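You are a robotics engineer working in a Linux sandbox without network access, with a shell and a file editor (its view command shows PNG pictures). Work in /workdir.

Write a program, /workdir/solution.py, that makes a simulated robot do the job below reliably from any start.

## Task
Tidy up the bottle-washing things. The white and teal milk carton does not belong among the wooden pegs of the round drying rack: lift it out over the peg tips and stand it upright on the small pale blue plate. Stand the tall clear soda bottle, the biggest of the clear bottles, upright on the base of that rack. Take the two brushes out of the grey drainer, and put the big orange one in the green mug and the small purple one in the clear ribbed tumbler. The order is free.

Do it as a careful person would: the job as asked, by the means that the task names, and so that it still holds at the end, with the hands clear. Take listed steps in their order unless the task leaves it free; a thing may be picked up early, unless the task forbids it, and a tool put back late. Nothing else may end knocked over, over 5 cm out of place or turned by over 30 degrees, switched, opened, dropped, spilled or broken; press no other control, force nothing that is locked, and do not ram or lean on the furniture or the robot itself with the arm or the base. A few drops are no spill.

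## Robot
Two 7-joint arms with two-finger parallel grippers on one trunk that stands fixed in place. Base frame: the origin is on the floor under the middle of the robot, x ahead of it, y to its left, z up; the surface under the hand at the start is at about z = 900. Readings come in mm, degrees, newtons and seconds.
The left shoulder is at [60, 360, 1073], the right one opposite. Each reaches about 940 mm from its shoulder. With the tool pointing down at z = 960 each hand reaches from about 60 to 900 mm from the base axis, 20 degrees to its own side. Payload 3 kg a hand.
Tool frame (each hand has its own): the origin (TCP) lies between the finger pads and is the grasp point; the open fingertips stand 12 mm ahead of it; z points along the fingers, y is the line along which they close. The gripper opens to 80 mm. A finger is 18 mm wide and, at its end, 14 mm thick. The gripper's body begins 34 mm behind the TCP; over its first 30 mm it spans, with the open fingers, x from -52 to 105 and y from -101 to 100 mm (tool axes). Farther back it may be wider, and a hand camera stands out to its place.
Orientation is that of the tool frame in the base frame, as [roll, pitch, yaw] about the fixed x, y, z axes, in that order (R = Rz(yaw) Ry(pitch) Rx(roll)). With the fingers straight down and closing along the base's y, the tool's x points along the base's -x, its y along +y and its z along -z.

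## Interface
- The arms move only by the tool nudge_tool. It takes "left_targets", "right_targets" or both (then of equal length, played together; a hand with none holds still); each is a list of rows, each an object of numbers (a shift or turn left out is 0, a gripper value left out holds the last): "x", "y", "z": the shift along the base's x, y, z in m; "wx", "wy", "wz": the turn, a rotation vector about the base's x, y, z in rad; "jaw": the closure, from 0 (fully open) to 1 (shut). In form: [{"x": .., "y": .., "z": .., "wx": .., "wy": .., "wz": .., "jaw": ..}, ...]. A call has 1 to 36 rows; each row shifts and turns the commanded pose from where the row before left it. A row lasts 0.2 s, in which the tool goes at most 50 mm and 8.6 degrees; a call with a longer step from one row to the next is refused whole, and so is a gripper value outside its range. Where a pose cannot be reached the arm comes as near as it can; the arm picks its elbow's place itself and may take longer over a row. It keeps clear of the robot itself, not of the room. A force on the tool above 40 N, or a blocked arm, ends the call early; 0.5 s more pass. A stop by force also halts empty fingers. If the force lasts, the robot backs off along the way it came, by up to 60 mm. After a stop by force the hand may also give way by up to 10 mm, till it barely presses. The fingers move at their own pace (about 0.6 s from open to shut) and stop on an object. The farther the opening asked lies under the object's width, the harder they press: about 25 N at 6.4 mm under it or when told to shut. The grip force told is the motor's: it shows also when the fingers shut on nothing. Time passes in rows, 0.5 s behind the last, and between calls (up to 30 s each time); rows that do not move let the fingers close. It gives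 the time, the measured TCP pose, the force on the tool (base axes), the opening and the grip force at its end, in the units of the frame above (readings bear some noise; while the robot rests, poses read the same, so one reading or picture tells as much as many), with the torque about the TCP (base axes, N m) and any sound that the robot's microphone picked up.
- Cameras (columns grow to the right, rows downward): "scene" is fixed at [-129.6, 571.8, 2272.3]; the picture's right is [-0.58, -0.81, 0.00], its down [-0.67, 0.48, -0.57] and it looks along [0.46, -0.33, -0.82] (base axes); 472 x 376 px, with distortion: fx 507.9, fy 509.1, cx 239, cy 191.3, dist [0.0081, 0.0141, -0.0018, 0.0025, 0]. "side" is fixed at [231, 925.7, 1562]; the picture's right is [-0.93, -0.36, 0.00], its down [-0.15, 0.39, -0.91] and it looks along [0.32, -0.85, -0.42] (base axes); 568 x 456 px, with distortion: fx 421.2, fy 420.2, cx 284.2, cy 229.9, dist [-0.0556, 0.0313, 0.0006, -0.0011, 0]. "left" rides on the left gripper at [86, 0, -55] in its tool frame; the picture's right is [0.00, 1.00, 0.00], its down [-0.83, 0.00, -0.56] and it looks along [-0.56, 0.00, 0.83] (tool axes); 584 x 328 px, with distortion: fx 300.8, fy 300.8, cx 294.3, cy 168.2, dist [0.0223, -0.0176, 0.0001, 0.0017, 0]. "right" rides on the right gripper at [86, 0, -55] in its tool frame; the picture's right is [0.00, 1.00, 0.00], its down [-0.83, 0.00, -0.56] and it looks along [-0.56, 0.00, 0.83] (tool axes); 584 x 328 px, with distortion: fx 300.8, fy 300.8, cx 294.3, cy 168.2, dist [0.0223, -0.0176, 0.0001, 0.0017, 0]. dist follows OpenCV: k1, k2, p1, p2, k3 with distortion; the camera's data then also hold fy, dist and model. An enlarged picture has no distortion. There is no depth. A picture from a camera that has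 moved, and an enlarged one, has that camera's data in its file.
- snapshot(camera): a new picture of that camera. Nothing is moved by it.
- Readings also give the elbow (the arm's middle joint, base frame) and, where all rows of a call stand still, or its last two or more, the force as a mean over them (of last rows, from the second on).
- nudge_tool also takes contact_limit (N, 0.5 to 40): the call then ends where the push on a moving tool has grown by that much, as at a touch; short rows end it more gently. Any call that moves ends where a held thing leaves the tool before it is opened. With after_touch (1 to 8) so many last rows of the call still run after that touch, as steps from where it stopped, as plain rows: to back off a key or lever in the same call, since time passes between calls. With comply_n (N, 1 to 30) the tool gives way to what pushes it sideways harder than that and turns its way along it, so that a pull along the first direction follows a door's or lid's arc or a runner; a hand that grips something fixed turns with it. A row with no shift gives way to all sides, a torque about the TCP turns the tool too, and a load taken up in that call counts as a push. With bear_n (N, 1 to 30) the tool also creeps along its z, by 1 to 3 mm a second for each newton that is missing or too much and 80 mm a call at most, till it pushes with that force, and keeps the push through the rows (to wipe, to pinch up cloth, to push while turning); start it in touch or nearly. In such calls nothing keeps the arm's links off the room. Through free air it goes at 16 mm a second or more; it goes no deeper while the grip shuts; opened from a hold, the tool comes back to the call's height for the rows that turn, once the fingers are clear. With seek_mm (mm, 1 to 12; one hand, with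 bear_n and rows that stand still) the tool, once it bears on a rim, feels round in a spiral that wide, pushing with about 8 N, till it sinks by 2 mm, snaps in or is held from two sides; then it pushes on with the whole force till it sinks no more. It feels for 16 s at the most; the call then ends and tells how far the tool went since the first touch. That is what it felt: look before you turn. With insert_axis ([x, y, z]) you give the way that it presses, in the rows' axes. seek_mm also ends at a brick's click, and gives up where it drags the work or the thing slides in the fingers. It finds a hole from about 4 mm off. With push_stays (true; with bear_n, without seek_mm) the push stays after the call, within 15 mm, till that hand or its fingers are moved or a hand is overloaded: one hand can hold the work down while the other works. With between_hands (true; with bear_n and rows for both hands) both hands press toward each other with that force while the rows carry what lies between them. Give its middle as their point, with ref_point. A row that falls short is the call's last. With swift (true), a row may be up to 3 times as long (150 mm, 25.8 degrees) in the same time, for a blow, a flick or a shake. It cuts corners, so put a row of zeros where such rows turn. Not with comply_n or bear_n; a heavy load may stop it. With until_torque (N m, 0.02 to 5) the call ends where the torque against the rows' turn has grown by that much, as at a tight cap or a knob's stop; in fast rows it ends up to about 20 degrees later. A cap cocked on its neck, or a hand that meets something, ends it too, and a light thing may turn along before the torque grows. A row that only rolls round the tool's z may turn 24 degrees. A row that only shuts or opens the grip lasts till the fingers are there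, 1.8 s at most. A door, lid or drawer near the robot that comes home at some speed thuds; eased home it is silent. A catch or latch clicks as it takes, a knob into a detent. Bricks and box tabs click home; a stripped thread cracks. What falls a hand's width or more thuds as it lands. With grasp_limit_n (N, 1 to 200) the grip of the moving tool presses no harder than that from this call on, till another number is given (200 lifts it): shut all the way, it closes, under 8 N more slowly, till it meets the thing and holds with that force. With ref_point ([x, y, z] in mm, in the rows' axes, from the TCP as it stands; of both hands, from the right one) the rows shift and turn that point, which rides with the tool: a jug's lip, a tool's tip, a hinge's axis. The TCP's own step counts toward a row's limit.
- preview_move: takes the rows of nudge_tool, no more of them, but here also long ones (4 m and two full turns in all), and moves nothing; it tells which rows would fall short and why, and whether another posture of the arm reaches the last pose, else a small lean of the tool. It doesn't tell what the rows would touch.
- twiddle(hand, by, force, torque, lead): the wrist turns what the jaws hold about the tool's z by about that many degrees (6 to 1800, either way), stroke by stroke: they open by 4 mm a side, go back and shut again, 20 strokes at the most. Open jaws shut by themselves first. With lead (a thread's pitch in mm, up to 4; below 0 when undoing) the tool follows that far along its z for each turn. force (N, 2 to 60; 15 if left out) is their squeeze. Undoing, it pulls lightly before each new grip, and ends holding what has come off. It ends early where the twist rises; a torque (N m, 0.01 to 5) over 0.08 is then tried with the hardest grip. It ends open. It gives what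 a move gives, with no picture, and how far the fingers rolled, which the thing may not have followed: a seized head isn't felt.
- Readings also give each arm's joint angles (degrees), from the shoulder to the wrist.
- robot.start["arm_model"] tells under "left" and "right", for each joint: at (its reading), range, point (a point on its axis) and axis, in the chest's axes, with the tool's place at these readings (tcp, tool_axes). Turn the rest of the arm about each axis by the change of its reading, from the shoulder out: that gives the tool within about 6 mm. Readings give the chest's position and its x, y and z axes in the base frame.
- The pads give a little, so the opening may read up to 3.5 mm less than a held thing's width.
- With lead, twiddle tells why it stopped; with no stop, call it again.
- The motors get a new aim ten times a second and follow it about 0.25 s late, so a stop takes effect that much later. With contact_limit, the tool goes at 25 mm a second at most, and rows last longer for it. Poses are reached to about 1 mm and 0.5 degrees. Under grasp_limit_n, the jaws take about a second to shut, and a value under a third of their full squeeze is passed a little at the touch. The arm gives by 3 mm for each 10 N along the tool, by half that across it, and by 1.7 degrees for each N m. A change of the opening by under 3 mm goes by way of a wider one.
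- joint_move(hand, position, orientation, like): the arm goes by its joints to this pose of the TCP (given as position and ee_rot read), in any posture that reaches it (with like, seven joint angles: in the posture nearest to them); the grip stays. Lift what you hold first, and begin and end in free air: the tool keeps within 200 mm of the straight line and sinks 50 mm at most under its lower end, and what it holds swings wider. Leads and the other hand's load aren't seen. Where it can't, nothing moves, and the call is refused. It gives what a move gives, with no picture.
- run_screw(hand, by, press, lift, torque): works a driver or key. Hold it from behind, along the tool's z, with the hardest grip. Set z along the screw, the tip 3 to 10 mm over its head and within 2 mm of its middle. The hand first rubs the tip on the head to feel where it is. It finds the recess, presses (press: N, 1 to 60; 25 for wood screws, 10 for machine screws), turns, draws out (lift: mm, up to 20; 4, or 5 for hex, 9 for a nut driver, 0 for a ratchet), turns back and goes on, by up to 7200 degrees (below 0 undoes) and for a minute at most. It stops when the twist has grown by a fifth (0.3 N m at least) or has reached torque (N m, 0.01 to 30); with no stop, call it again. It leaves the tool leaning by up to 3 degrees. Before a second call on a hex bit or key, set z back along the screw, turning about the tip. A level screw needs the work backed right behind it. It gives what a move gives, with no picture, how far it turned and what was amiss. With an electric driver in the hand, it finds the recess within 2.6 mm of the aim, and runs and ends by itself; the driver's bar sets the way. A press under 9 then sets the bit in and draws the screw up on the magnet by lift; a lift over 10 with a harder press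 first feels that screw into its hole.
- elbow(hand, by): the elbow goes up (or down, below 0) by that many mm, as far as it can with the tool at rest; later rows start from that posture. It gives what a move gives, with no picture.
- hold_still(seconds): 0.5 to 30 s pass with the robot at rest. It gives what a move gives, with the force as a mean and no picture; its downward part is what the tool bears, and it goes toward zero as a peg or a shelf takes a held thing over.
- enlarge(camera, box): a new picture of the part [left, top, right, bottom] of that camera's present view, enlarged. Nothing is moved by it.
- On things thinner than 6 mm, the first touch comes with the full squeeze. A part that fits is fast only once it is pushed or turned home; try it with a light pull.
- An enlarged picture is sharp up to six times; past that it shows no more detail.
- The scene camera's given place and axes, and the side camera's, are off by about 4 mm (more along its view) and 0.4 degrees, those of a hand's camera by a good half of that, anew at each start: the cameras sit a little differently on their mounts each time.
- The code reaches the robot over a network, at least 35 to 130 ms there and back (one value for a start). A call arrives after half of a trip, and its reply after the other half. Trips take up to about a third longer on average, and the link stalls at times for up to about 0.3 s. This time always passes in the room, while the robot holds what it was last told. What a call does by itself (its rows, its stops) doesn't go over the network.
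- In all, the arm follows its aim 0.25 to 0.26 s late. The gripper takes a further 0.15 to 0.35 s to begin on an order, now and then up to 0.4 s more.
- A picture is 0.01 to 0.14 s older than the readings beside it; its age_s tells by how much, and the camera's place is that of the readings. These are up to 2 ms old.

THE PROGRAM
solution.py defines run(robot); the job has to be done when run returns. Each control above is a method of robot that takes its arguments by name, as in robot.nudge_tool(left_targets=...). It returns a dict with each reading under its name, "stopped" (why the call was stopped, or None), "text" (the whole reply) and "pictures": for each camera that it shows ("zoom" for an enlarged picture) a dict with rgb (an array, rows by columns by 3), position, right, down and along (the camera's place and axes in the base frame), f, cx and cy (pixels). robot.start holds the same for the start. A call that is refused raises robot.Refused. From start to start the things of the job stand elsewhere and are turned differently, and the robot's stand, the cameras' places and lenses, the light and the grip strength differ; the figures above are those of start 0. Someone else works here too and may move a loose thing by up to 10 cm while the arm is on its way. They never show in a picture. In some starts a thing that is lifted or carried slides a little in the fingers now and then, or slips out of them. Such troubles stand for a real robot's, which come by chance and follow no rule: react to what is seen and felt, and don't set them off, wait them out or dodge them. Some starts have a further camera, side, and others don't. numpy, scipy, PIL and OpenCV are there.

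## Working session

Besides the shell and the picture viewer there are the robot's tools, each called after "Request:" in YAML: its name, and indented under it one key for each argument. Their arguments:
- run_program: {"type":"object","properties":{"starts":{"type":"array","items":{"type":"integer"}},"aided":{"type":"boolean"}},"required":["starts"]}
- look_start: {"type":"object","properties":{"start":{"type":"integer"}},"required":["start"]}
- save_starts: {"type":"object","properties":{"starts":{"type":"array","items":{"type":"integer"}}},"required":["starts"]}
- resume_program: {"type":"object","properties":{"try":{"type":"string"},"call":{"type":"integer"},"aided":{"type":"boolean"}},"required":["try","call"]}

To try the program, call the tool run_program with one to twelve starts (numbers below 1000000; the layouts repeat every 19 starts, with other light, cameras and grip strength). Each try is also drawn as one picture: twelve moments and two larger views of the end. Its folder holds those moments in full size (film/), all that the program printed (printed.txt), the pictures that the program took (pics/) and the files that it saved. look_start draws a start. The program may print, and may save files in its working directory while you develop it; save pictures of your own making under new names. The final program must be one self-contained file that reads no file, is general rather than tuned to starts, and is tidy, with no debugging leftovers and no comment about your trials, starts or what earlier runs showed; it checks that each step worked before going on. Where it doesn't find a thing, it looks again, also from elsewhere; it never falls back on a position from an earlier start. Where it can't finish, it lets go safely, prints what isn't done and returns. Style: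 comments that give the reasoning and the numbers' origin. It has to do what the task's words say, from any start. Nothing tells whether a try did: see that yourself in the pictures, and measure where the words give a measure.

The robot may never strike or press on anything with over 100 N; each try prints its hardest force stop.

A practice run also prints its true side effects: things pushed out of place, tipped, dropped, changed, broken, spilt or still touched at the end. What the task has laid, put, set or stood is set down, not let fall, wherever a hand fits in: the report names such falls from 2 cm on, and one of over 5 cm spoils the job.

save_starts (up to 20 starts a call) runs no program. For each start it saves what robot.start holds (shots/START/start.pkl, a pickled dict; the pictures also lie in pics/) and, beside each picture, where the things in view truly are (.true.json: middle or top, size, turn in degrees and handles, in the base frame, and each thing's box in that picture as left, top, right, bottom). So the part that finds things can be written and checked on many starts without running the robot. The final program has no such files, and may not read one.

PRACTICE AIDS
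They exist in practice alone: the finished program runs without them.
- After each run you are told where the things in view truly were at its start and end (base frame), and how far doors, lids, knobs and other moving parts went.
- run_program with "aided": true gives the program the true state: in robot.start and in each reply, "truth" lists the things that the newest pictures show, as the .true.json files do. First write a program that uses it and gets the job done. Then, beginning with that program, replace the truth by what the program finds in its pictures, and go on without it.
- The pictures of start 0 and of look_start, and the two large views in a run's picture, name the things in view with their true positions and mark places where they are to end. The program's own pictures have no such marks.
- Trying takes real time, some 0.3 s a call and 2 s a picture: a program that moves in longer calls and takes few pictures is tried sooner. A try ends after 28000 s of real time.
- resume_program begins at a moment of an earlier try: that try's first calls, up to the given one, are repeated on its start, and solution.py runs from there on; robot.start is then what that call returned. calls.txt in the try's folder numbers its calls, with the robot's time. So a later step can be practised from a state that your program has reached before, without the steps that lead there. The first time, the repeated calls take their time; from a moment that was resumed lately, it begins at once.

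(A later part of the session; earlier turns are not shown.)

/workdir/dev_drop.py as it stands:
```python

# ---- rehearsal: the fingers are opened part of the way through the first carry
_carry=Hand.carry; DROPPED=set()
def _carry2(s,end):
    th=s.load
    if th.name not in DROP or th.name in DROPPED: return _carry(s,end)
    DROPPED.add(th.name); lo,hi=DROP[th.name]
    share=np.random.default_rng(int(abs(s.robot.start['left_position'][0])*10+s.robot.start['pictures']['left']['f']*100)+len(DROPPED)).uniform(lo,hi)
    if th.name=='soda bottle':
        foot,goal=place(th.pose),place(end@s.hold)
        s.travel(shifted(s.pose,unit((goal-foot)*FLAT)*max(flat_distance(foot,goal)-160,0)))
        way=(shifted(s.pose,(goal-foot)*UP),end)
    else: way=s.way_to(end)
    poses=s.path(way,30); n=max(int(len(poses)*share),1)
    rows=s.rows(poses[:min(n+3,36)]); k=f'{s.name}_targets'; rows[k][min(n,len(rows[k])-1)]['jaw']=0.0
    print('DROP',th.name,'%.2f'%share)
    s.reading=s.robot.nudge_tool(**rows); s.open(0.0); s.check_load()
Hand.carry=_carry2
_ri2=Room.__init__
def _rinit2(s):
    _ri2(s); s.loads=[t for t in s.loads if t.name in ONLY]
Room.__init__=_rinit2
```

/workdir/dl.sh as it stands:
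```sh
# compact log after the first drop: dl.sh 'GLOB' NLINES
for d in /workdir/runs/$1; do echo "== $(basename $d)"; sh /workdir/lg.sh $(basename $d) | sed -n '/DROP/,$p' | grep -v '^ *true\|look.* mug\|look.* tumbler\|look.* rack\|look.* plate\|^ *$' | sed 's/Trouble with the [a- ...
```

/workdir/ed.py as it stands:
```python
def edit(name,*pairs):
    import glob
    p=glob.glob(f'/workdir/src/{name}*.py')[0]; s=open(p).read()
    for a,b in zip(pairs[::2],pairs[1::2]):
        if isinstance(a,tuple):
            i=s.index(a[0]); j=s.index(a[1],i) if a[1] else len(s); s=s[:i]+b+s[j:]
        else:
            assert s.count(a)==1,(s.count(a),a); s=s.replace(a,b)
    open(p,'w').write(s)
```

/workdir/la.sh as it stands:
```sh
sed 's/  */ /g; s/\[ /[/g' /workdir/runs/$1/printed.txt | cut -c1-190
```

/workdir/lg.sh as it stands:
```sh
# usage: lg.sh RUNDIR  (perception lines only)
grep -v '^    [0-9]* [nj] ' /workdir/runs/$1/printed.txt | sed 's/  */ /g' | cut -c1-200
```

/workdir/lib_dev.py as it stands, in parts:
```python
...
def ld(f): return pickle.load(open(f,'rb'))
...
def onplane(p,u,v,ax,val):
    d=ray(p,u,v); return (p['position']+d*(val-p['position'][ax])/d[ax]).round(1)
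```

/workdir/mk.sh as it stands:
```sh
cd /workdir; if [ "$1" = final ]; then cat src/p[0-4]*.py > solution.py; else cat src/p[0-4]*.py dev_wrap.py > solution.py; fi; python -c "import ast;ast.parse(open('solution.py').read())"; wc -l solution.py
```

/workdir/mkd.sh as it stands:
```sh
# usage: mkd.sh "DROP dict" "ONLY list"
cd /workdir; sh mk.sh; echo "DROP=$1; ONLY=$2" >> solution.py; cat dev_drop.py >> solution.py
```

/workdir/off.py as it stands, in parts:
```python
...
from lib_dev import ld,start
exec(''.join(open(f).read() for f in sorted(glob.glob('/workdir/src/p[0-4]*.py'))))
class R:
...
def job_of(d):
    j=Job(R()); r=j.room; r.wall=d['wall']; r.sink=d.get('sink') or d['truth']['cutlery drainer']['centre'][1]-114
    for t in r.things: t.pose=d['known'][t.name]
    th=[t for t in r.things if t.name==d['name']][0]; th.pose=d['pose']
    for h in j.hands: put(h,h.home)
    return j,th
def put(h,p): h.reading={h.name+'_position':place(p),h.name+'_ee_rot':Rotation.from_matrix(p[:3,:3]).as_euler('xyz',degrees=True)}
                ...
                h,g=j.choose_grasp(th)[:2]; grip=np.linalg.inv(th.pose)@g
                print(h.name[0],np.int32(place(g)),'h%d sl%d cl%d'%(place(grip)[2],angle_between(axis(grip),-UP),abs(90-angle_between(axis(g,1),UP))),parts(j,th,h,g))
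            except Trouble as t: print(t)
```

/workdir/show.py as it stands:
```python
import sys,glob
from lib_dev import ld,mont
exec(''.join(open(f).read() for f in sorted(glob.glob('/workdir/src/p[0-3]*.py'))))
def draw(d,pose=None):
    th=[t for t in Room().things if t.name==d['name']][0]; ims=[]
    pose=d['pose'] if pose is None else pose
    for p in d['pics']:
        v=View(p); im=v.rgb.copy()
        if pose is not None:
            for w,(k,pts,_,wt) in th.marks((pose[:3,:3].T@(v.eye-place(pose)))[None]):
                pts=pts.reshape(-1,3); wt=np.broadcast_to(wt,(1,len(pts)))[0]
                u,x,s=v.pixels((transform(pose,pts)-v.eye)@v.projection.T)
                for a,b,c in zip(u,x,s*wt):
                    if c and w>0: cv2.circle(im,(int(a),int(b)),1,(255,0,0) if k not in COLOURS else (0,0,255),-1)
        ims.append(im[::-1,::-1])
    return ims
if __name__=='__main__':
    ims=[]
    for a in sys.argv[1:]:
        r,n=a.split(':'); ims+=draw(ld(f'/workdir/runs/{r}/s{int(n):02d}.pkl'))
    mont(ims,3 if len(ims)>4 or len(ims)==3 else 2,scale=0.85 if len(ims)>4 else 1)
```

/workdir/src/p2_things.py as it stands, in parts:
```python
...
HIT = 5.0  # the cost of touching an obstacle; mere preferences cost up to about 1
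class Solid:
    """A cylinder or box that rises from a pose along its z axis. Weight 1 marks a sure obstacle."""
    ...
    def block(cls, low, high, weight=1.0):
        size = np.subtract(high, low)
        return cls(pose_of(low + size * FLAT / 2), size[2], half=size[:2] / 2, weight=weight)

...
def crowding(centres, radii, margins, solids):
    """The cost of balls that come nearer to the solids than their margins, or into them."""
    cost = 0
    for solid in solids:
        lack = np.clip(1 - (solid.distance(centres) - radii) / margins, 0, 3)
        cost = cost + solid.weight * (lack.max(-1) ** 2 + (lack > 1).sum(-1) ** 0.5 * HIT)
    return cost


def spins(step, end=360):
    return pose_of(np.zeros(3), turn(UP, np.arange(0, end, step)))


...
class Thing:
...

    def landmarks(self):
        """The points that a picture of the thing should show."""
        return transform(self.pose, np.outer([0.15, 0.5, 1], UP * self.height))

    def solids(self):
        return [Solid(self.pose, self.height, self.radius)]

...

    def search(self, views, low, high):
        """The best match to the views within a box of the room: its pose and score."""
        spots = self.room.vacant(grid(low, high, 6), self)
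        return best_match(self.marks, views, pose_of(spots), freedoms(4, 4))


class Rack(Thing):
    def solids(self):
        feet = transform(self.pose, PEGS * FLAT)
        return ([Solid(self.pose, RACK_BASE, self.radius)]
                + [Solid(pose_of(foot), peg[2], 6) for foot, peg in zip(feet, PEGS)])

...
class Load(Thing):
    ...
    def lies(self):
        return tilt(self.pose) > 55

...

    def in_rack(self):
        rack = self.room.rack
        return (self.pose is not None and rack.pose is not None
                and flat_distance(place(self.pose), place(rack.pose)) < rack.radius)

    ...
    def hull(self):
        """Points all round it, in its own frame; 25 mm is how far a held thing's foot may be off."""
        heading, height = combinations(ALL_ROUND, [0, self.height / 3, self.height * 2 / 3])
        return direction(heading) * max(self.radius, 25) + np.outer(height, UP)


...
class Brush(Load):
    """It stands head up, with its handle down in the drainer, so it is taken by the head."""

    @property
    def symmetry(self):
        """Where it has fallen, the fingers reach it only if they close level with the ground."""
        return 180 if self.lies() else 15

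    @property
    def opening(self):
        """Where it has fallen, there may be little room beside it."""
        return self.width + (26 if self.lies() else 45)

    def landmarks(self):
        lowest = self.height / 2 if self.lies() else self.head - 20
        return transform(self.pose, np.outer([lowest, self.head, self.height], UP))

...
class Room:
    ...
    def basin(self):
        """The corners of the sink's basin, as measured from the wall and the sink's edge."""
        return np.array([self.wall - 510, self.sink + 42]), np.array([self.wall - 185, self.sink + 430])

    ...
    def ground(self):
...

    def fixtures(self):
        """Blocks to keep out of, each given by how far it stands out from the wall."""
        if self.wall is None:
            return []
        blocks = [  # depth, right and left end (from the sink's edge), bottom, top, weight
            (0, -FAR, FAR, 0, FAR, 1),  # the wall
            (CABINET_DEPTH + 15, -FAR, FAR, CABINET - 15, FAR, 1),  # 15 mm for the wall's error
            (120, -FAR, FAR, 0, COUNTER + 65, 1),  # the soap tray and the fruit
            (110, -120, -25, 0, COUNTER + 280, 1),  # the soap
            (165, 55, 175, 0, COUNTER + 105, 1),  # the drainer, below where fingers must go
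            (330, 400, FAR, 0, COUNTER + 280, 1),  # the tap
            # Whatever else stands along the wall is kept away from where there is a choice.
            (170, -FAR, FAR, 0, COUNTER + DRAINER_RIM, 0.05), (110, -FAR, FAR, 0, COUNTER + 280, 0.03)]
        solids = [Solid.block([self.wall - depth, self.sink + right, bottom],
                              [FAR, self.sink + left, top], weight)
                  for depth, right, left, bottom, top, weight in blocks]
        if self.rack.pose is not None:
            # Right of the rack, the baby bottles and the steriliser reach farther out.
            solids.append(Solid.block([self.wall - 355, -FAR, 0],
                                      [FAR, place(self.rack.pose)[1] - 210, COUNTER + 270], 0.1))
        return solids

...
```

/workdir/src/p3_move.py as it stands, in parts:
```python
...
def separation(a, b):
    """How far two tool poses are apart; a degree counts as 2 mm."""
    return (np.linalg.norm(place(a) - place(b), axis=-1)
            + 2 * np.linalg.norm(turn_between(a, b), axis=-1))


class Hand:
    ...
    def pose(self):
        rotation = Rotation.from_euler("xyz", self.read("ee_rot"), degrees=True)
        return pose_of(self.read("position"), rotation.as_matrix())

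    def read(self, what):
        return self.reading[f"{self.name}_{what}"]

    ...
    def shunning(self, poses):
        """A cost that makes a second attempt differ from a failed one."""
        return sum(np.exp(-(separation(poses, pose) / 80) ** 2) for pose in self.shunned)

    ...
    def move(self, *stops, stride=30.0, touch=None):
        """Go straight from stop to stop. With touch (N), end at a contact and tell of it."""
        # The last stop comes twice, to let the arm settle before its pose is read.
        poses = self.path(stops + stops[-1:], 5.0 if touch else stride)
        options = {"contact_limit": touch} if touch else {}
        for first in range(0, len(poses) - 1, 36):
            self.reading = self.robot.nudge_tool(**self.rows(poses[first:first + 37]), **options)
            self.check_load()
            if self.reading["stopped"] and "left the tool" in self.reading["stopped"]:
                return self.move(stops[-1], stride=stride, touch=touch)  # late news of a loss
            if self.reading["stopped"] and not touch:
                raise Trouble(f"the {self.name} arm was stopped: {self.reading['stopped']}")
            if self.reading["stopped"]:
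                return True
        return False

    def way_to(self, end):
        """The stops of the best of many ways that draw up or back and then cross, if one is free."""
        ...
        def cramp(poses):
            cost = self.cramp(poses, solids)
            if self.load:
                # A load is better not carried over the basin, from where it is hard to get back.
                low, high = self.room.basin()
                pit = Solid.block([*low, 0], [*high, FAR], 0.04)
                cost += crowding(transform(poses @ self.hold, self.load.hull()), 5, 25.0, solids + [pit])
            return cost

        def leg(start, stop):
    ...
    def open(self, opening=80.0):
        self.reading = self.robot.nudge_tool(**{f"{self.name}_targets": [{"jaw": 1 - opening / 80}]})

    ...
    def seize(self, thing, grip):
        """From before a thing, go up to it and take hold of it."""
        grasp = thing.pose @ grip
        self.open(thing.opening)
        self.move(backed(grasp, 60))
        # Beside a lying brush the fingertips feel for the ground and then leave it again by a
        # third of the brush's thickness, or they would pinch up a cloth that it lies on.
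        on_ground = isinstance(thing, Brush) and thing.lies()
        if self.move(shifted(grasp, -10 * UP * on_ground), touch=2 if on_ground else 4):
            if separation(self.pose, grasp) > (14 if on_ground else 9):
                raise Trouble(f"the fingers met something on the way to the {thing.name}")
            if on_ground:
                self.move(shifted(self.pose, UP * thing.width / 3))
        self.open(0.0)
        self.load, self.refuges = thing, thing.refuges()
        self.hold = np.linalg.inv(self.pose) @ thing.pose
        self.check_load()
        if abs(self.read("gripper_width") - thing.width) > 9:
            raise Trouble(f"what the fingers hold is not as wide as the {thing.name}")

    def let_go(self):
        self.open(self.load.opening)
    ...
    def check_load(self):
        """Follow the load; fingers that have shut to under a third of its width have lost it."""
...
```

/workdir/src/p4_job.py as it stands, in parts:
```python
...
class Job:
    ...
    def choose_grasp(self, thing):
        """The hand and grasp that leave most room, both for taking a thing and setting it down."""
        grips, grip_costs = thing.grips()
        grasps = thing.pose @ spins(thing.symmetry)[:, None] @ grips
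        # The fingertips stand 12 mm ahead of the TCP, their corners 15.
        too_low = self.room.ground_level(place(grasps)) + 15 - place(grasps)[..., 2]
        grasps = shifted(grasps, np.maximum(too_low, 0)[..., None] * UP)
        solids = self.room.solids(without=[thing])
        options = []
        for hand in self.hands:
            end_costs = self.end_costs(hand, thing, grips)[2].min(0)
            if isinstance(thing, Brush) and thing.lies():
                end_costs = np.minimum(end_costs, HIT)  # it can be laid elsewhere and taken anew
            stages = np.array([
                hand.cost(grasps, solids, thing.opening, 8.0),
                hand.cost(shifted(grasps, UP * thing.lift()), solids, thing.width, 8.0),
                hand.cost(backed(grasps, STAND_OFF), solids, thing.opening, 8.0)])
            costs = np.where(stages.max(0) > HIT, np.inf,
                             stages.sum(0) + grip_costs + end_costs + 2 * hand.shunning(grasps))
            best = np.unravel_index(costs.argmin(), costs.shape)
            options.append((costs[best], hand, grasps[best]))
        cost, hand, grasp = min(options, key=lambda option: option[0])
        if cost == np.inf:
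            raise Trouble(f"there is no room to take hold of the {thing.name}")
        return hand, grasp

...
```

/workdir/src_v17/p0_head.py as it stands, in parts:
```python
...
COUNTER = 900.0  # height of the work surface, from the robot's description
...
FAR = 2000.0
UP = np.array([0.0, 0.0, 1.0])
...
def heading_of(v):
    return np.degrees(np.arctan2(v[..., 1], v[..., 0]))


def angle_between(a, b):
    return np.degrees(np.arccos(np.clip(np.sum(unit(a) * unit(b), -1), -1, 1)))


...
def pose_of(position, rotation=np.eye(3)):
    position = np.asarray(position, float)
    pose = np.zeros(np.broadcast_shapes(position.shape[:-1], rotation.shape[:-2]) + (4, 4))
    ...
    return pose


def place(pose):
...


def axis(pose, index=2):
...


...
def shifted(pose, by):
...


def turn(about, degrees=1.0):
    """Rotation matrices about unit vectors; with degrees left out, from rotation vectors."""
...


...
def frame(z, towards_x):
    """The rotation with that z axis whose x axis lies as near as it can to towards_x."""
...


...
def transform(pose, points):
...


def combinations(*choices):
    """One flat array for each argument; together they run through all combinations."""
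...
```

```bash
cd /workdir && python - <<'E'
from lib_dev import *
d=ld('runs/017_start10/s15.pkl'); a,b=d['pics']
def uv(p,x,y): h,w=p['rgb'].shape[:2]; return p,w-1-x/0.85,h-1-(y-278)/0.85
for x,y in ((1228,335),(1232,372),(1330,425),(1420,400),(1425,383),(1300,345)): print(onplane(*uv(b,x-993,y),2,930)-[50,-50,0])
E
python - <<'E'
import os; os.chdir('/workdir')
from ed import edit
edit('p2',
('''    @property
    def symmetry(self):''','''    def landmarks(self):
        lowest'''),
'''    @property
    def opening(self):
        return self.width + 45

''',
'''    def in_rack(self):''','''    def grasps(self, grips):
        """The tool poses in the room that give the grips (ways by grips), and their costs."""
        return self.pose @ spins(self.symmetry)[:, None] @ grips, 0

    def in_rack(self):''',
'''    def search(self, views, low, high):
        spots, share = colour''','''    def grasps(self, grips):
        """One that lies is reached only by fingers that close level with the ground. They may
        stand askew, to keep the wide palm off the things beside it, and swing it round as they shut."""
        if not self.lies():
            return super().grasps(grips)
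        spin, skew = combinations([0, 180], [0, 22, -22, 45, -45])
        holds = np.linalg.inv(pose_of(np.zeros(3), turn(UP, spin))[:, None] @ grips)
        square = self.pose @ np.linalg.inv(holds)
        grasps = pose_of(place(square), turn(UP, skew)[:, None] @ square[..., :3, :3])
        swung = transform(grasps @ holds, np.outer(np.linspace(0, self.height, 7), UP))
        blocked = crowding(swung, 0, 20.0, self.room.solids(without=[self]))
        return grasps, np.abs(skew[:, None]) / 22 * (0.5 + blocked)

    def search(self, views, low, high):
        spots, share = colour''',
'''            (120, -FAR, FAR, 0, COUNTER + 65, 1),  # the soap tray and the fruit
            (110, -120, -25, 0, COUNTER + 280, 1),  # the soap
''','''            (130, -640, -410, 0, COUNTER + 55, 1),  # the bananas
            (115, -225, -25, 0, COUNTER + 22, 1),  # the soap tray
            (100, -220, -115, 0, COUNTER + 68, 1),  # the sponge
            (100, -115, -30, 0, COUNTER + 280, 1),  # the soap
''')
edit('p3',
'''        self.hold = np.linalg.inv(self.pose) @ thing.pose
        self.check_load()
''','''        self.hold = np.linalg.inv(self.pose) @ thing.pose
        if on_ground:  # it has swung square to the pads
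            skew = (heading_of(axis(self.pose, 1)) - heading_of(axis(thing.pose))) % 180 - 90
            self.hold = pose_of(np.zeros(3), turn(UP @ self.pose[:3, :3], skew)) @ self.hold
        self.check_load()
''',
('''                # A load is better not carried''','''            return cost
'''),
'''                cost += crowding(transform(poses @ self.hold, self.load.hull()), 5, 25.0,
                                 solids + self.room.pitfalls())
''')
edit('p2','''    def fixtures(self):''','''    def pitfalls(self):
        """A load is better not carried where it would be hard to get back: over the basin, and
        within a palm's half width of the things along the wall."""
        low, high = self.basin()
        return [Solid.block([*low, 0], [*high, FAR], 0.04),
                Solid.block([self.wall - 210, -FAR, 0], [FAR, FAR, FAR], 0.03)]

    def fixtures(self):''')
edit('p4','''        grasps = thing.pose @ spins(thing.symmetry)[:, None] @ grips
''','''        grasps, grasp_costs = thing.grasps(grips)
''',
('''            costs = np.where(stages.max''','''            best = np.unravel'''),
'''            costs = grip_costs + grasp_costs + stages.sum(0) + end_costs + 2 * hand.shunning(grasps)
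            costs[stages.max(0) > HIT] = np.inf
''')
s=open('off.py').read().replace("th.pose=d['pose']\n","th.pose=d['pose']\n    if 'brush' in th.name: th.pose=pose_of(place(th.pose),frame(axis(th.pose),UP))\n").replace("'h%d sl%d cl%d'%(","'sk%d h%d sl%d cl%d'%(90-angle_between(axis(g,1),axis(th.pose)),"); open('off.py','w').write(s)
E
cd /workdir; python off.py 017_start1:12 017_start1:22 017_start2:15 017_start2:23 017_start4:12 017_start4:26 017_start7:15 017_start7:23 017_start10:15 017_start10:30
```

```text
[887.7   5.4 930. ]
[829.1 -43.8 930. ]
[ 808.4 -168.1  930. ]
[ 893.3 -215.2  930. ]
[ 923.8 -206.3  930. ]
[915.2 -68.6 930. ]
017_start1:12 orange foot [710 333 916] hd -48 t 70 l [729 312 926] sk0 h30 sl70 cl0 [ 0.1  0.1  0.1  1.9  2.   1.7 48. ]
017_start1:22 purple foot [745 180 912] hd 112 t 89 l [689 312 915] sk44 h143 sl86 cl0 [ 0.1  0.1  0.1  2.4  1.1  0.9 16.5]
017_start2:15 orange foot [803 126 919] hd -81 t 92 l [808  97 918] sk-44 h29 sl76 cl0 [ 0.5  0.5  0.5  1.2  1.1  0.9 39.7]
017_start2:23 purple foot [834 267 912] hd -57 t 66 l [846 248 922] sk0 h25 sl84 cl0 [ 0.3  0.3  0.3  3.   2.3  1.4 44. ]
017_start4:12 orange foot [652 360 940] hd -70 t 96 l [682 276 930] sk-44 h90 sl88 cl0 [ 0.1  0.1  0.1  0.8  0.8  0.  33.4]
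017_start4:26 purple foot [779 214 915] hd -109 t 91 l [731  80 915] sk21 h142 sl71 cl0 [0.3 0.3 0.3 2.9 2.  1.1 2.5]
017_start7:15 orange foot [737 139 909] hd -82 t 89 l [741 110 915] sk-44 h30 sl75 cl0 [ 0.2  0.2  0.2  1.1  0.7  0.4 38.8]
017_start7:23 purple foot [734  69 914] hd 68 t 90 l [744  92 915] sk0 h24 sl100 cl0 [  0.3   0.3   0.3   1.6   0.9   0.6 114.5]
017_start10:15 orange foot [860 120 909] hd -102 t 88 there is no room to take hold of the orange brush
017_start10:30 purple foot [753 141 904] hd -73 t 90 l [760 117 915] sk0 h24 sl115 cl0 [ 0.2  0.2  0.2  1.   0.6  0.5 78.2]
```

```bash
cd /workdir && python -c "
from ed import edit
edit('p2','(130, -640, -410,','(110, -590, -380,')" && sh mkd.sh "{'orange brush':(0.05,0.7),'purple brush':(0.05,0.7)}" "['orange brush','purple brush']"
```

```text
1523 solution.py
```

Request:
run_program:
  starts: [1,2,4,7,10,13]
  aided: true

```text
start 1: the program ran to its end; ended at 521 s after 335 calls; force stops 0; side effects: none; picture: runs/018_start1/film.png
truly, at the start (base frame, mm): milk carton middle [500.0, -100.0, 1017.0], turned -37.0 degrees; dessert plate middle [414.0, 244.0, 909.0], turned -63.0 degrees; soda bottle middle [279.0, -314.0, 1012.0], turned 171.0 degrees; bottle drying rack middle [500.0, -100.0, 1000.0], turned -90.0 degrees; bottle brush middle [784.0, 425.0, 1020.0], turned -90.0 degrees; green plastic mug middle [792.0, 13.0, 959.0], turned 90.0 degrees; teat brush middle [764.0, 440.0, 990.0], turned -90.0 degrees; ribbed tumbler middle [683.0, 21.0, 968.0], turned 143.0 degrees
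truly, at the end (base frame, mm): milk carton middle [500.0, -100.0, 1017.0], turned -37.0 degrees; dessert plate middle [414.0, 244.0, 909.0], turned -63.0 degrees; soda bottle middle [279.0, -314.0, 1012.0], turned 171.0 degrees; bottle drying rack middle [500.0, -100.0, 1000.0], turned -90.0 degrees; bottle brush middle [792.0, -39.0, 1014.0], turned 112.0 degrees; green plastic mug middle [792.0, 12.0, 959.0], turned 90.0 degrees; teat brush middle [684.0, 10.0, 986.0], turned -122.0 degrees; ribbed tumbler middle [683.0, 21.0, 968.0], turned 143.0 degrees; pink baby bottle teat middle [575.0, -435.0, 1061.0], turned -90.0 degrees; blue baby bottle teat middle [580.0, -345.0, 1061.0], turned -90.0 degrees; steam steriliser lid middle [684.0, -620.0, 1152.0], turned to -0.0 degrees (shut 0.0, open 88.0)
truly, parts that move: steam steriliser lid turns from 0 (shut) to 88 (open) degrees: -0 at the start, -0 to -0 on the way, -0 at the end; dish soap bottle pump slides from 0 (shut) to 14 (open) mm: -0 at the start, -0 to -0 on the way, -0 at the end; bottle warmer dial turns from 0 (shut) to 110 (open) degrees: 0 at the start, 0 to 0 on the way, 0 at the end; kitchen tap spout turns from 0 (shut) to 75 (open) degrees: 0 at the start, 0 to 0 on the way, 0 at the end; kitchen tap lever turns from 0 (shut) to 28 (open) degrees: -0 at the start, -0 to -0 on the way, -0 at the end

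start 2: the program ran to its end; ended at 526 s after 334 calls; force stops 1, the hardest at 40 N; side effects: none; picture: runs/018_start2/film.png
truly, at the start (base frame, mm): milk carton middle [600.0, -150.0, 1017.0], turned -37.0 degrees; dessert plate middle [463.0, 118.0, 909.0], turned -157.0 degrees; soda bottle middle [501.0, -377.0, 1012.0], turned -73.0 degrees; bottle drying rack middle [600.0, -150.0, 1000.0], turned -90.0 degrees; bottle brush middle [884.0, 375.0, 1020.0], turned -90.0 degrees; green plastic mug middle [892.0, -38.0, 959.0], turned 90.0 degrees; teat brush middle [864.0, 390.0, 990.0], turned -90.0 degrees; ribbed tumbler middle [758.0, -82.0, 968.0], turned 77.0 degrees; dish soap bottle pump middle [917.0, 228.0, 1164.0], slid to -0.0 (shut 0.0, open 14.0)
truly, at the end (base frame, mm): milk carton middle [600.0, -150.0, 1017.0], turned -37.0 degrees; dessert plate middle [463.0, 118.0, 909.0], turned -157.0 degrees; soda bottle middle [501.0, -377.0, 1012.0], turned -73.0 degrees; bottle drying rack middle [600.0, -150.0, 1000.0], turned -90.0 degrees; bottle brush middle [892.0, -24.0, 1014.0], turned -29.0 degrees; green plastic mug middle [892.0, -38.0, 959.0], turned 90.0 degrees; teat brush middle [770.0, -86.0, 987.0], turned -62.0 degrees; ribbed tumbler middle [758.0, -82.0, 968.0], turned 77.0 degrees
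truly, parts that move: dish soap bottle pump slides from 0 (shut) to 14 (open) mm: -0 at the start, -0 to -0 on the way, -0 at the end; bottle warmer dial turns from 0 (shut) to 110 (open) degrees: 0 at the start, 0 to 0 on the way, 0 at the end; kitchen tap spout turns from 0 (shut) to 75 (open) degrees: 0 at the start, 0 to 0 on the way, 0 at the end; kitchen tap lever turns from 0 (shut) to 28 (open) degrees: -0 at the start, -0 to -0 on the way, -0 at the end; steam steriliser lid turns from 0 (shut) to 88 (open) degrees: -0 at the start, -0 to -0 on the way, -0 at the end

start 4: the program ran to its end; ended at 526 s after 337 calls; force stops 0; side effects: none; picture: runs/018_start4/film.png
truly, at the start (base frame, mm): milk carton middle [500.0, -200.0, 1017.0], turned -37.0 degrees; dessert plate middle [414.0, 80.0, 909.0], turned 28.0 degrees; soda bottle middle [301.0, -349.0, 1012.0], turned -98.0 degrees; bottle drying rack middle [500.0, -200.0, 1000.0], turned -90.0 degrees; bottle brush middle [784.0, 325.0, 1020.0], turned -90.0 degrees; green plastic mug middle [792.0, -87.0, 959.0], turned 90.0 degrees; teat brush middle [764.0, 340.0, 990.0], turned -90.0 degrees; ribbed tumbler middle [608.0, -20.0, 968.0], turned 152.0 degrees; blue baby bottle teat middle [580.0, -445.0, 1061.0], turned -90.0 degrees; dish soap bottle pump middle [817.0, 178.0, 1164.0], slid to -0.0 (shut 0.0, open 14.0)
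truly, at the end (base frame, mm): milk carton middle [500.0, -200.0, 1017.0], turned -37.0 degrees; dessert plate middle [414.0, 80.0, 909.0], turned 28.0 degrees; soda bottle middle [301.0, -349.0, 1012.0], turned -98.0 degrees; bottle drying rack middle [500.0, -200.0, 1000.0], turned -90.0 degrees; bottle brush middle [438.0, 492.0, 744.0], turned -9.0 degrees; green plastic mug middle [792.0, -87.0, 959.0], turned 90.0 degrees; teat brush middle [598.0, -22.0, 986.0], turned -18.0 degrees; ribbed tumbler middle [608.0, -20.0, 968.0], turned 152.0 degrees; blue baby bottle teat middle [580.0, -445.0, 1061.0], turned -90.0 degrees; pink baby bottle teat middle [575.0, -535.0, 1061.0], turned -90.0 degrees
truly, parts that move: dish soap bottle pump slides from 0 (shut) to 14 (open) mm: -0 at the start, -0 to -0 on the way, -0 at the end; bottle warmer dial turns from 0 (shut) to 110 (open) degrees: 0 at the start, 0 to 0 on the way, 0 at the end; kitchen tap spout turns from 0 (shut) to 75 (open) degrees: 0 at the start, 0 to 0 on the way, 0 at the end; kitchen tap lever turns from 0 (shut) to 28 (open) degrees: -0 at the start, -0 to -0 on the way, -0 at the end

start 7: the program ran to its end; ended at 507 s after 332 calls; force stops 0; side effects: none; picture: runs/018_start7/film.png
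truly, at the start (base frame, mm): milk carton middle [550.0, -150.0, 1017.0], turned -37.0 degrees; dessert plate middle [479.0, 140.0, 909.0], turned -98.0 degrees; soda bottle middle [341.0, -397.0, 1012.0], turned 21.0 degrees; bottle drying rack middle [550.0, -150.0, 1000.0], turned -90.0 degrees; bottle brush middle [834.0, 375.0, 1020.0], turned -90.0 degrees; green plastic mug middle [842.0, -38.0, 959.0], turned 90.0 degrees; teat brush middle [814.0, 390.0, 990.0], turned -90.0 degrees; ribbed tumbler middle [890.0, 27.0, 968.0], turned -90.0 degrees; blue baby bottle teat middle [630.0, -395.0, 1061.0], turned -90.0 degrees; pink baby bottle teat middle [625.0, -485.0, 1061.0], turned -90.0 degrees
truly, at the end (base frame, mm): milk carton middle [550.0, -150.0, 1017.0], turned -37.0 degrees; dessert plate middle [479.0, 140.0, 909.0], turned -98.0 degrees; soda bottle middle [341.0, -397.0, 1012.0], turned 21.0 degrees; bottle drying rack middle [550.0, -150.0, 1000.0], turned -90.0 degrees; bottle brush middle [828.0, -85.0, 1014.0], turned 127.0 degrees; green plastic mug middle [842.0, -38.0, 959.0], turned 90.0 degrees; teat brush middle [899.0, 35.0, 986.0], turned -138.0 degrees; ribbed tumbler middle [890.0, 27.0, 968.0], turned -90.0 degrees; pink baby bottle teat middle [625.0, -485.0, 1061.0], turned -90.0 degrees; blue baby bottle teat middle [630.0, -395.0, 1061.0], turned -90.0 degrees
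truly, parts that move: dish soap bottle pump slides from 0 (shut) to 14 (open) mm: -0 at the start, -0 to -0 on the way, -0 at the end; bottle warmer dial turns from 0 (shut) to 110 (open) degrees: 0 at the start, 0 to 0 on the way, 0 at the end; kitchen tap spout turns from 0 (shut) to 75 (open) degrees: 0 at the start, 0 to 0 on the way, 0 at the end; kitchen tap lever turns from 0 (shut) to 28 (open) degrees: -0 at the start, -0 to -0 on the way, -0 at the end; steam steriliser lid turns from 0 (shut) to 88 (open) degrees: -0 at the start, -0 to -0 on the way, -0 at the end

start 10: the program ran to its end; ended at 466 s after 309 calls; force stops 0; side effects: bottle brush was dropped, not set down; picture: runs/018_start10/film.png
truly, at the start (base frame, mm): milk carton middle [600.0, -100.0, 1017.0], turned -37.0 degrees; dessert plate middle [530.0, 123.0, 909.0], turned -161.0 degrees; soda bottle middle [330.0, -441.0, 1012.0], turned 31.0 degrees; bottle drying rack middle [600.0, -100.0, 1000.0], turned -90.0 degrees; bottle brush middle [884.0, 425.0, 1020.0], turned -90.0 degrees; green plastic mug middle [892.0, 13.0, 959.0], turned 90.0 degrees; teat brush middle [864.0, 440.0, 990.0], turned -90.0 degrees; ribbed tumbler middle [751.0, 26.0, 968.0], turned -164.0 degrees; blue baby bottle teat middle [680.0, -345.0, 1061.0], turned -90.0 degrees; dish soap bottle pump middle [917.0, 278.0, 1164.0], slid to -0.0 (shut 0.0, open 14.0); pink baby bottle teat middle [675.0, -435.0, 1061.0], turned -90.0 degrees
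truly, at the end (base frame, mm): milk carton middle [600.0, -100.0, 1017.0], turned -37.0 degrees; dessert plate middle [530.0, 123.0, 909.0], turned -161.0 degrees; soda bottle middle [330.0, -441.0, 1012.0], turned 31.0 degrees; bottle drying rack middle [600.0, -100.0, 1000.0], turned -90.0 degrees; bottle brush middle [629.0, -39.0, 1019.0], turned -112.0 degrees; green plastic mug middle [892.0, 13.0, 959.0], turned 90.0 degrees; teat brush middle [753.0, 13.0, 987.0], turned 157.0 degrees; ribbed tumbler middle [751.0, 26.0, 968.0], turned -164.0 degrees
truly, parts that move: dish soap bottle pump slides from 0 (shut) to 14 (open) mm: -0 at the start, -0 to -0 on the way, -0 at the end; kitchen tap spout turns from 0 (shut) to 75 (open) degrees: 0 at the start, 0 to 0 on the way, 0 at the end; kitchen tap lever turns from 0 (shut) to 28 (open) degrees: -0 at the start, -0 to -0 on the way, -0 at the end; bottle warmer dial turns from 0 (shut) to 110 (open) degrees: 0 at the start, 0 to 0 on the way, 0 at the end; steam steriliser lid turns from 0 (shut) to 88 (open) degrees: -0 at the start, -0 to -0 on the way, -0 at the end

start 13: the program ran to its end; ended at 495 s after 307 calls; force stops 0; side effects: none; picture: runs/018_start13/film.png
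truly, at the start (base frame, mm): milk carton middle [600.0, -200.0, 1017.0], turned -37.0 degrees; dessert plate middle [463.0, 43.0, 909.0], turned 63.0 degrees; soda bottle middle [469.0, -373.0, 1012.0], turned -133.0 degrees; bottle drying rack middle [600.0, -200.0, 1000.0], turned -90.0 degrees; bottle brush middle [884.0, 325.0, 1020.0], turned -90.0 degrees; green plastic mug middle [892.0, -87.0, 959.0], turned 90.0 degrees; teat brush middle [864.0, 340.0, 990.0], turned -90.0 degrees; ribbed tumbler middle [827.0, 28.0, 968.0], turned -89.0 degrees
truly, at the end (base frame, mm): milk carton middle [600.0, -200.0, 1017.0], turned -37.0 degrees; dessert plate middle [463.0, 43.0, 909.0], turned 63.0 degrees; soda bottle middle [469.0, -373.0, 1012.0], turned -133.0 degrees; bottle drying rack middle [600.0, -200.0, 1000.0], turned -90.0 degrees; bottle brush middle [892.0, -138.0, 1014.0], turned 139.0 degrees; green plastic mug middle [892.0, -87.0, 959.0], turned 90.0 degrees; teat brush middle [837.0, 29.0, 986.0], turned 44.0 degrees; ribbed tumbler middle [827.0, 28.0, 968.0], turned -89.0 degrees
truly, parts that move: dish soap bottle pump slides from 0 (shut) to 14 (open) mm: -0 at the start, -0 to -0 on the way, -0 at the end; bottle warmer dial turns from 0 (shut) to 110 (open) degrees: 0 at the start, 0 to 0 on the way, 0 at the end; kitchen tap spout turns from 0 (shut) to 75 (open) degrees: 0 at the start, 0 to 0 on the way, 0 at the end; kitchen tap lever turns from 0 (shut) to 28 (open) degrees: -0 at the start, -0 to -0 on the way, -0 at the end; steam steriliser lid turns from 0 (shut) to 88 (open) degrees: -0 at the start, -0 to -0 on the way, -0 at the end
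```

```bash
cd /workdir && sh dl.sh '018_start4' 16; sh dl.sh '018_start10' 22; sh la.sh 018_start2 | grep -B4 -A2 'passed its' | head -8| cut -c1-150; for s in 1 2 7 13; do grep -h 'Trouble\|While' runs/018_start$s/printed.txt | cut -c18-70 | tr '\n' '|'; echo; done; python show.py 018_start4:13 018_start10:13
```

```text
== 018_start4
DROP orange 0.10|T: the orange is not between the fingers.| look 12 orange 0.00 none| look 13 orange 0.00 none| guess 14 orange 0.50 [0 4 8] 92/89| look 15 orange 0.69 [-1 5 8] 92/89|T: there is no room to take hold of the orange.| look 17 orange 0.69 [-1 5 7] 92/89|T: there is no room to take hold of the orange.| look 19 orange 0.70 [-1 1 7] 92/89|T: there is no room to take hold of the orange.| look 21 orange 0.71 [-1 4 8] 93/89| look 23 purple 0.73 [-9 0 5] 39/40| confirm purple 0.77 [-9 0 5] 39/40|DROP purple 0.37|T: the purple is not between the fingers.|
== 018_start10
DROP orange 0.65|T: the orange is not between the fingers.| look 12 orange 0.00 none| look 13 orange 0.73 [-2 1 2] 20/18|T: there is no room to take hold of the orange.| look 15 orange 0.40 [-6 1 3] 18/18|T: there is no room to take hold of the orange.| look 17 orange 0.40 [-6 2 2] 18/18|T: there is no room to take hold of the orange.| look 19 orange 0.40 [-7 3 3] 19/18| look 21 purple 0.73 [ 0 -2 4] 36/35| confirm purple 0.73 [ 0 -2 4] 36/35|DROP purple 0.64|T: the purple is not between the fingers.| look 23 purple 0.65 [-5 -1 7] 88/86| confirm purple 0.75 [-5 -1 7] 88/86| hold 24 purple 0.63  [-3 2 -1] 10/10 | look 27 purple 0.80 [-2 -1 2] 16/16| look 29 orange 0.37 [-4 0 3] 18/18|T: there is no room to take hold of the orange.| look 31 orange 0.44 [ 37 -13 5] 27/18| confirm orange 0.33 [ 37 -13 5] 27/18|
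 110 n l t171 [699 23 982] p80 h-82 F [0 0 0] w 80.4 q [21 32 6 86 5 55 -59] 
 confirm orange brush 0.73 err [0 1 3] tilt 90/89 -> err [1 -2 3] tilt 90/89
 112 n l t173 [699 23 982] p80 h-82 F [0 0 0] w 64.0 q [21 32 6 86 5 55 -59] 
 113 n l t174 [699 18 974] p80 h-82 F [0 0 0] w 64.0 q [21 33 6 86 5 55 -59] 
 114 n l t177 [701 8 913] p80 h-82 F [-1 0 1] w 64.0 q [23 39 4 86 6 48 -60] eft hand): the force on the tool passed its limit 
 115 n l t178 [701 8 919] p80 h-82 F [0 -1 0] w 64.0 q [23 38 4 86 6 49 -59] 
 116 n l t179 [701 8 919] p80 h-82 F [0 0 0] w 13.0 q [23 38 4 86 6 49 -59] 
orange brush: the orange brush is not between the fin|orange brush: there is no room to set the orange brus|purple brush: the purple brush is not between the fin|purple brush: there is no room to set the purple brus|purple brush: there is no room to set the purple brus|
orange brush: the orange brush is not between the fin|orange brush: there is no room to set the orange brus|purple brush: the purple brush is not between the fin|purple brush: there is no room to set the purple brus|
orange brush: the orange brush is not between the fin|purple brush: the purple brush is not between the fin|purple brush: there is no room to set the purple brus|purple brush: there is no room to set the purple brus|
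orange brush: the orange brush is not between the fin|orange brush: there is no room to set the orange brus|purple brush: the purple brush is not between the fin|
```

View /workdir/v/m.png

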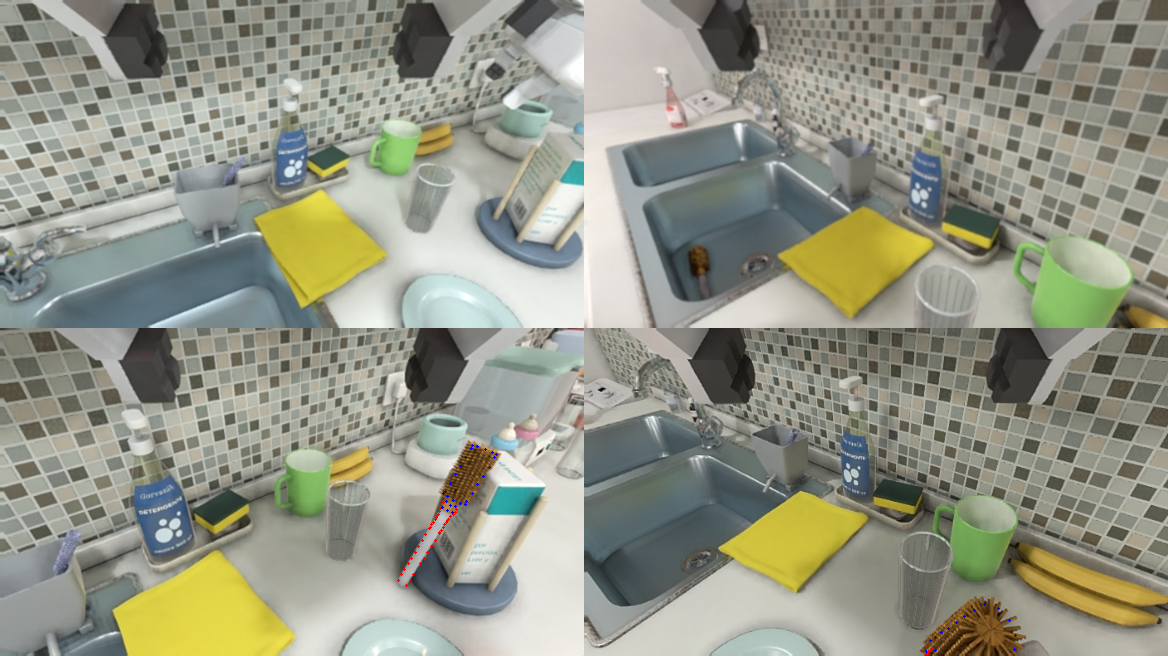

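```bash
cd /workdir && python - <<'E'
from ed import edit
edit('p3','5.0 if touch else stride)','min(stride, 5.0) if touch else stride)',
'''        if self.move(shifted(grasp, -10 * UP * on_ground), touch=2 if on_ground else 4):
            if separation(self.pose, grasp) > (14 if on_ground else 9):
''','''        deeper, stride, touch, leeway = (10, 2, 2, 14) if on_ground else (0, 5, 4, 9)
        if self.move(shifted(grasp, -deeper * UP), stride=stride, touch=touch):
            if separation(self.pose, grasp) > leeway:
''')
s=open('dev_drop.py').read()
s=s.replace("    else: way=s.way_to(end)","""    elif share<0:
        lo,hi=s.room.basin(); c=np.r_[lo+(hi-lo)*[0.4-0.5*share,0.25],place(th.pose)[2]]
        way=(shifted(s.pose,c-place(th.pose)),); share=1
    else: way=s.way_to(end)""")
open('dev_drop.py','w').write(s)
E
sh mkd.sh "{'orange brush':(-1,-0.01),'purple brush':(-1,-0.01),'soda bottle':(0.2,0.9)}" "['orange brush','purple brush','milk carton','soda bottle']"
```

```text
1524 solution.py
```

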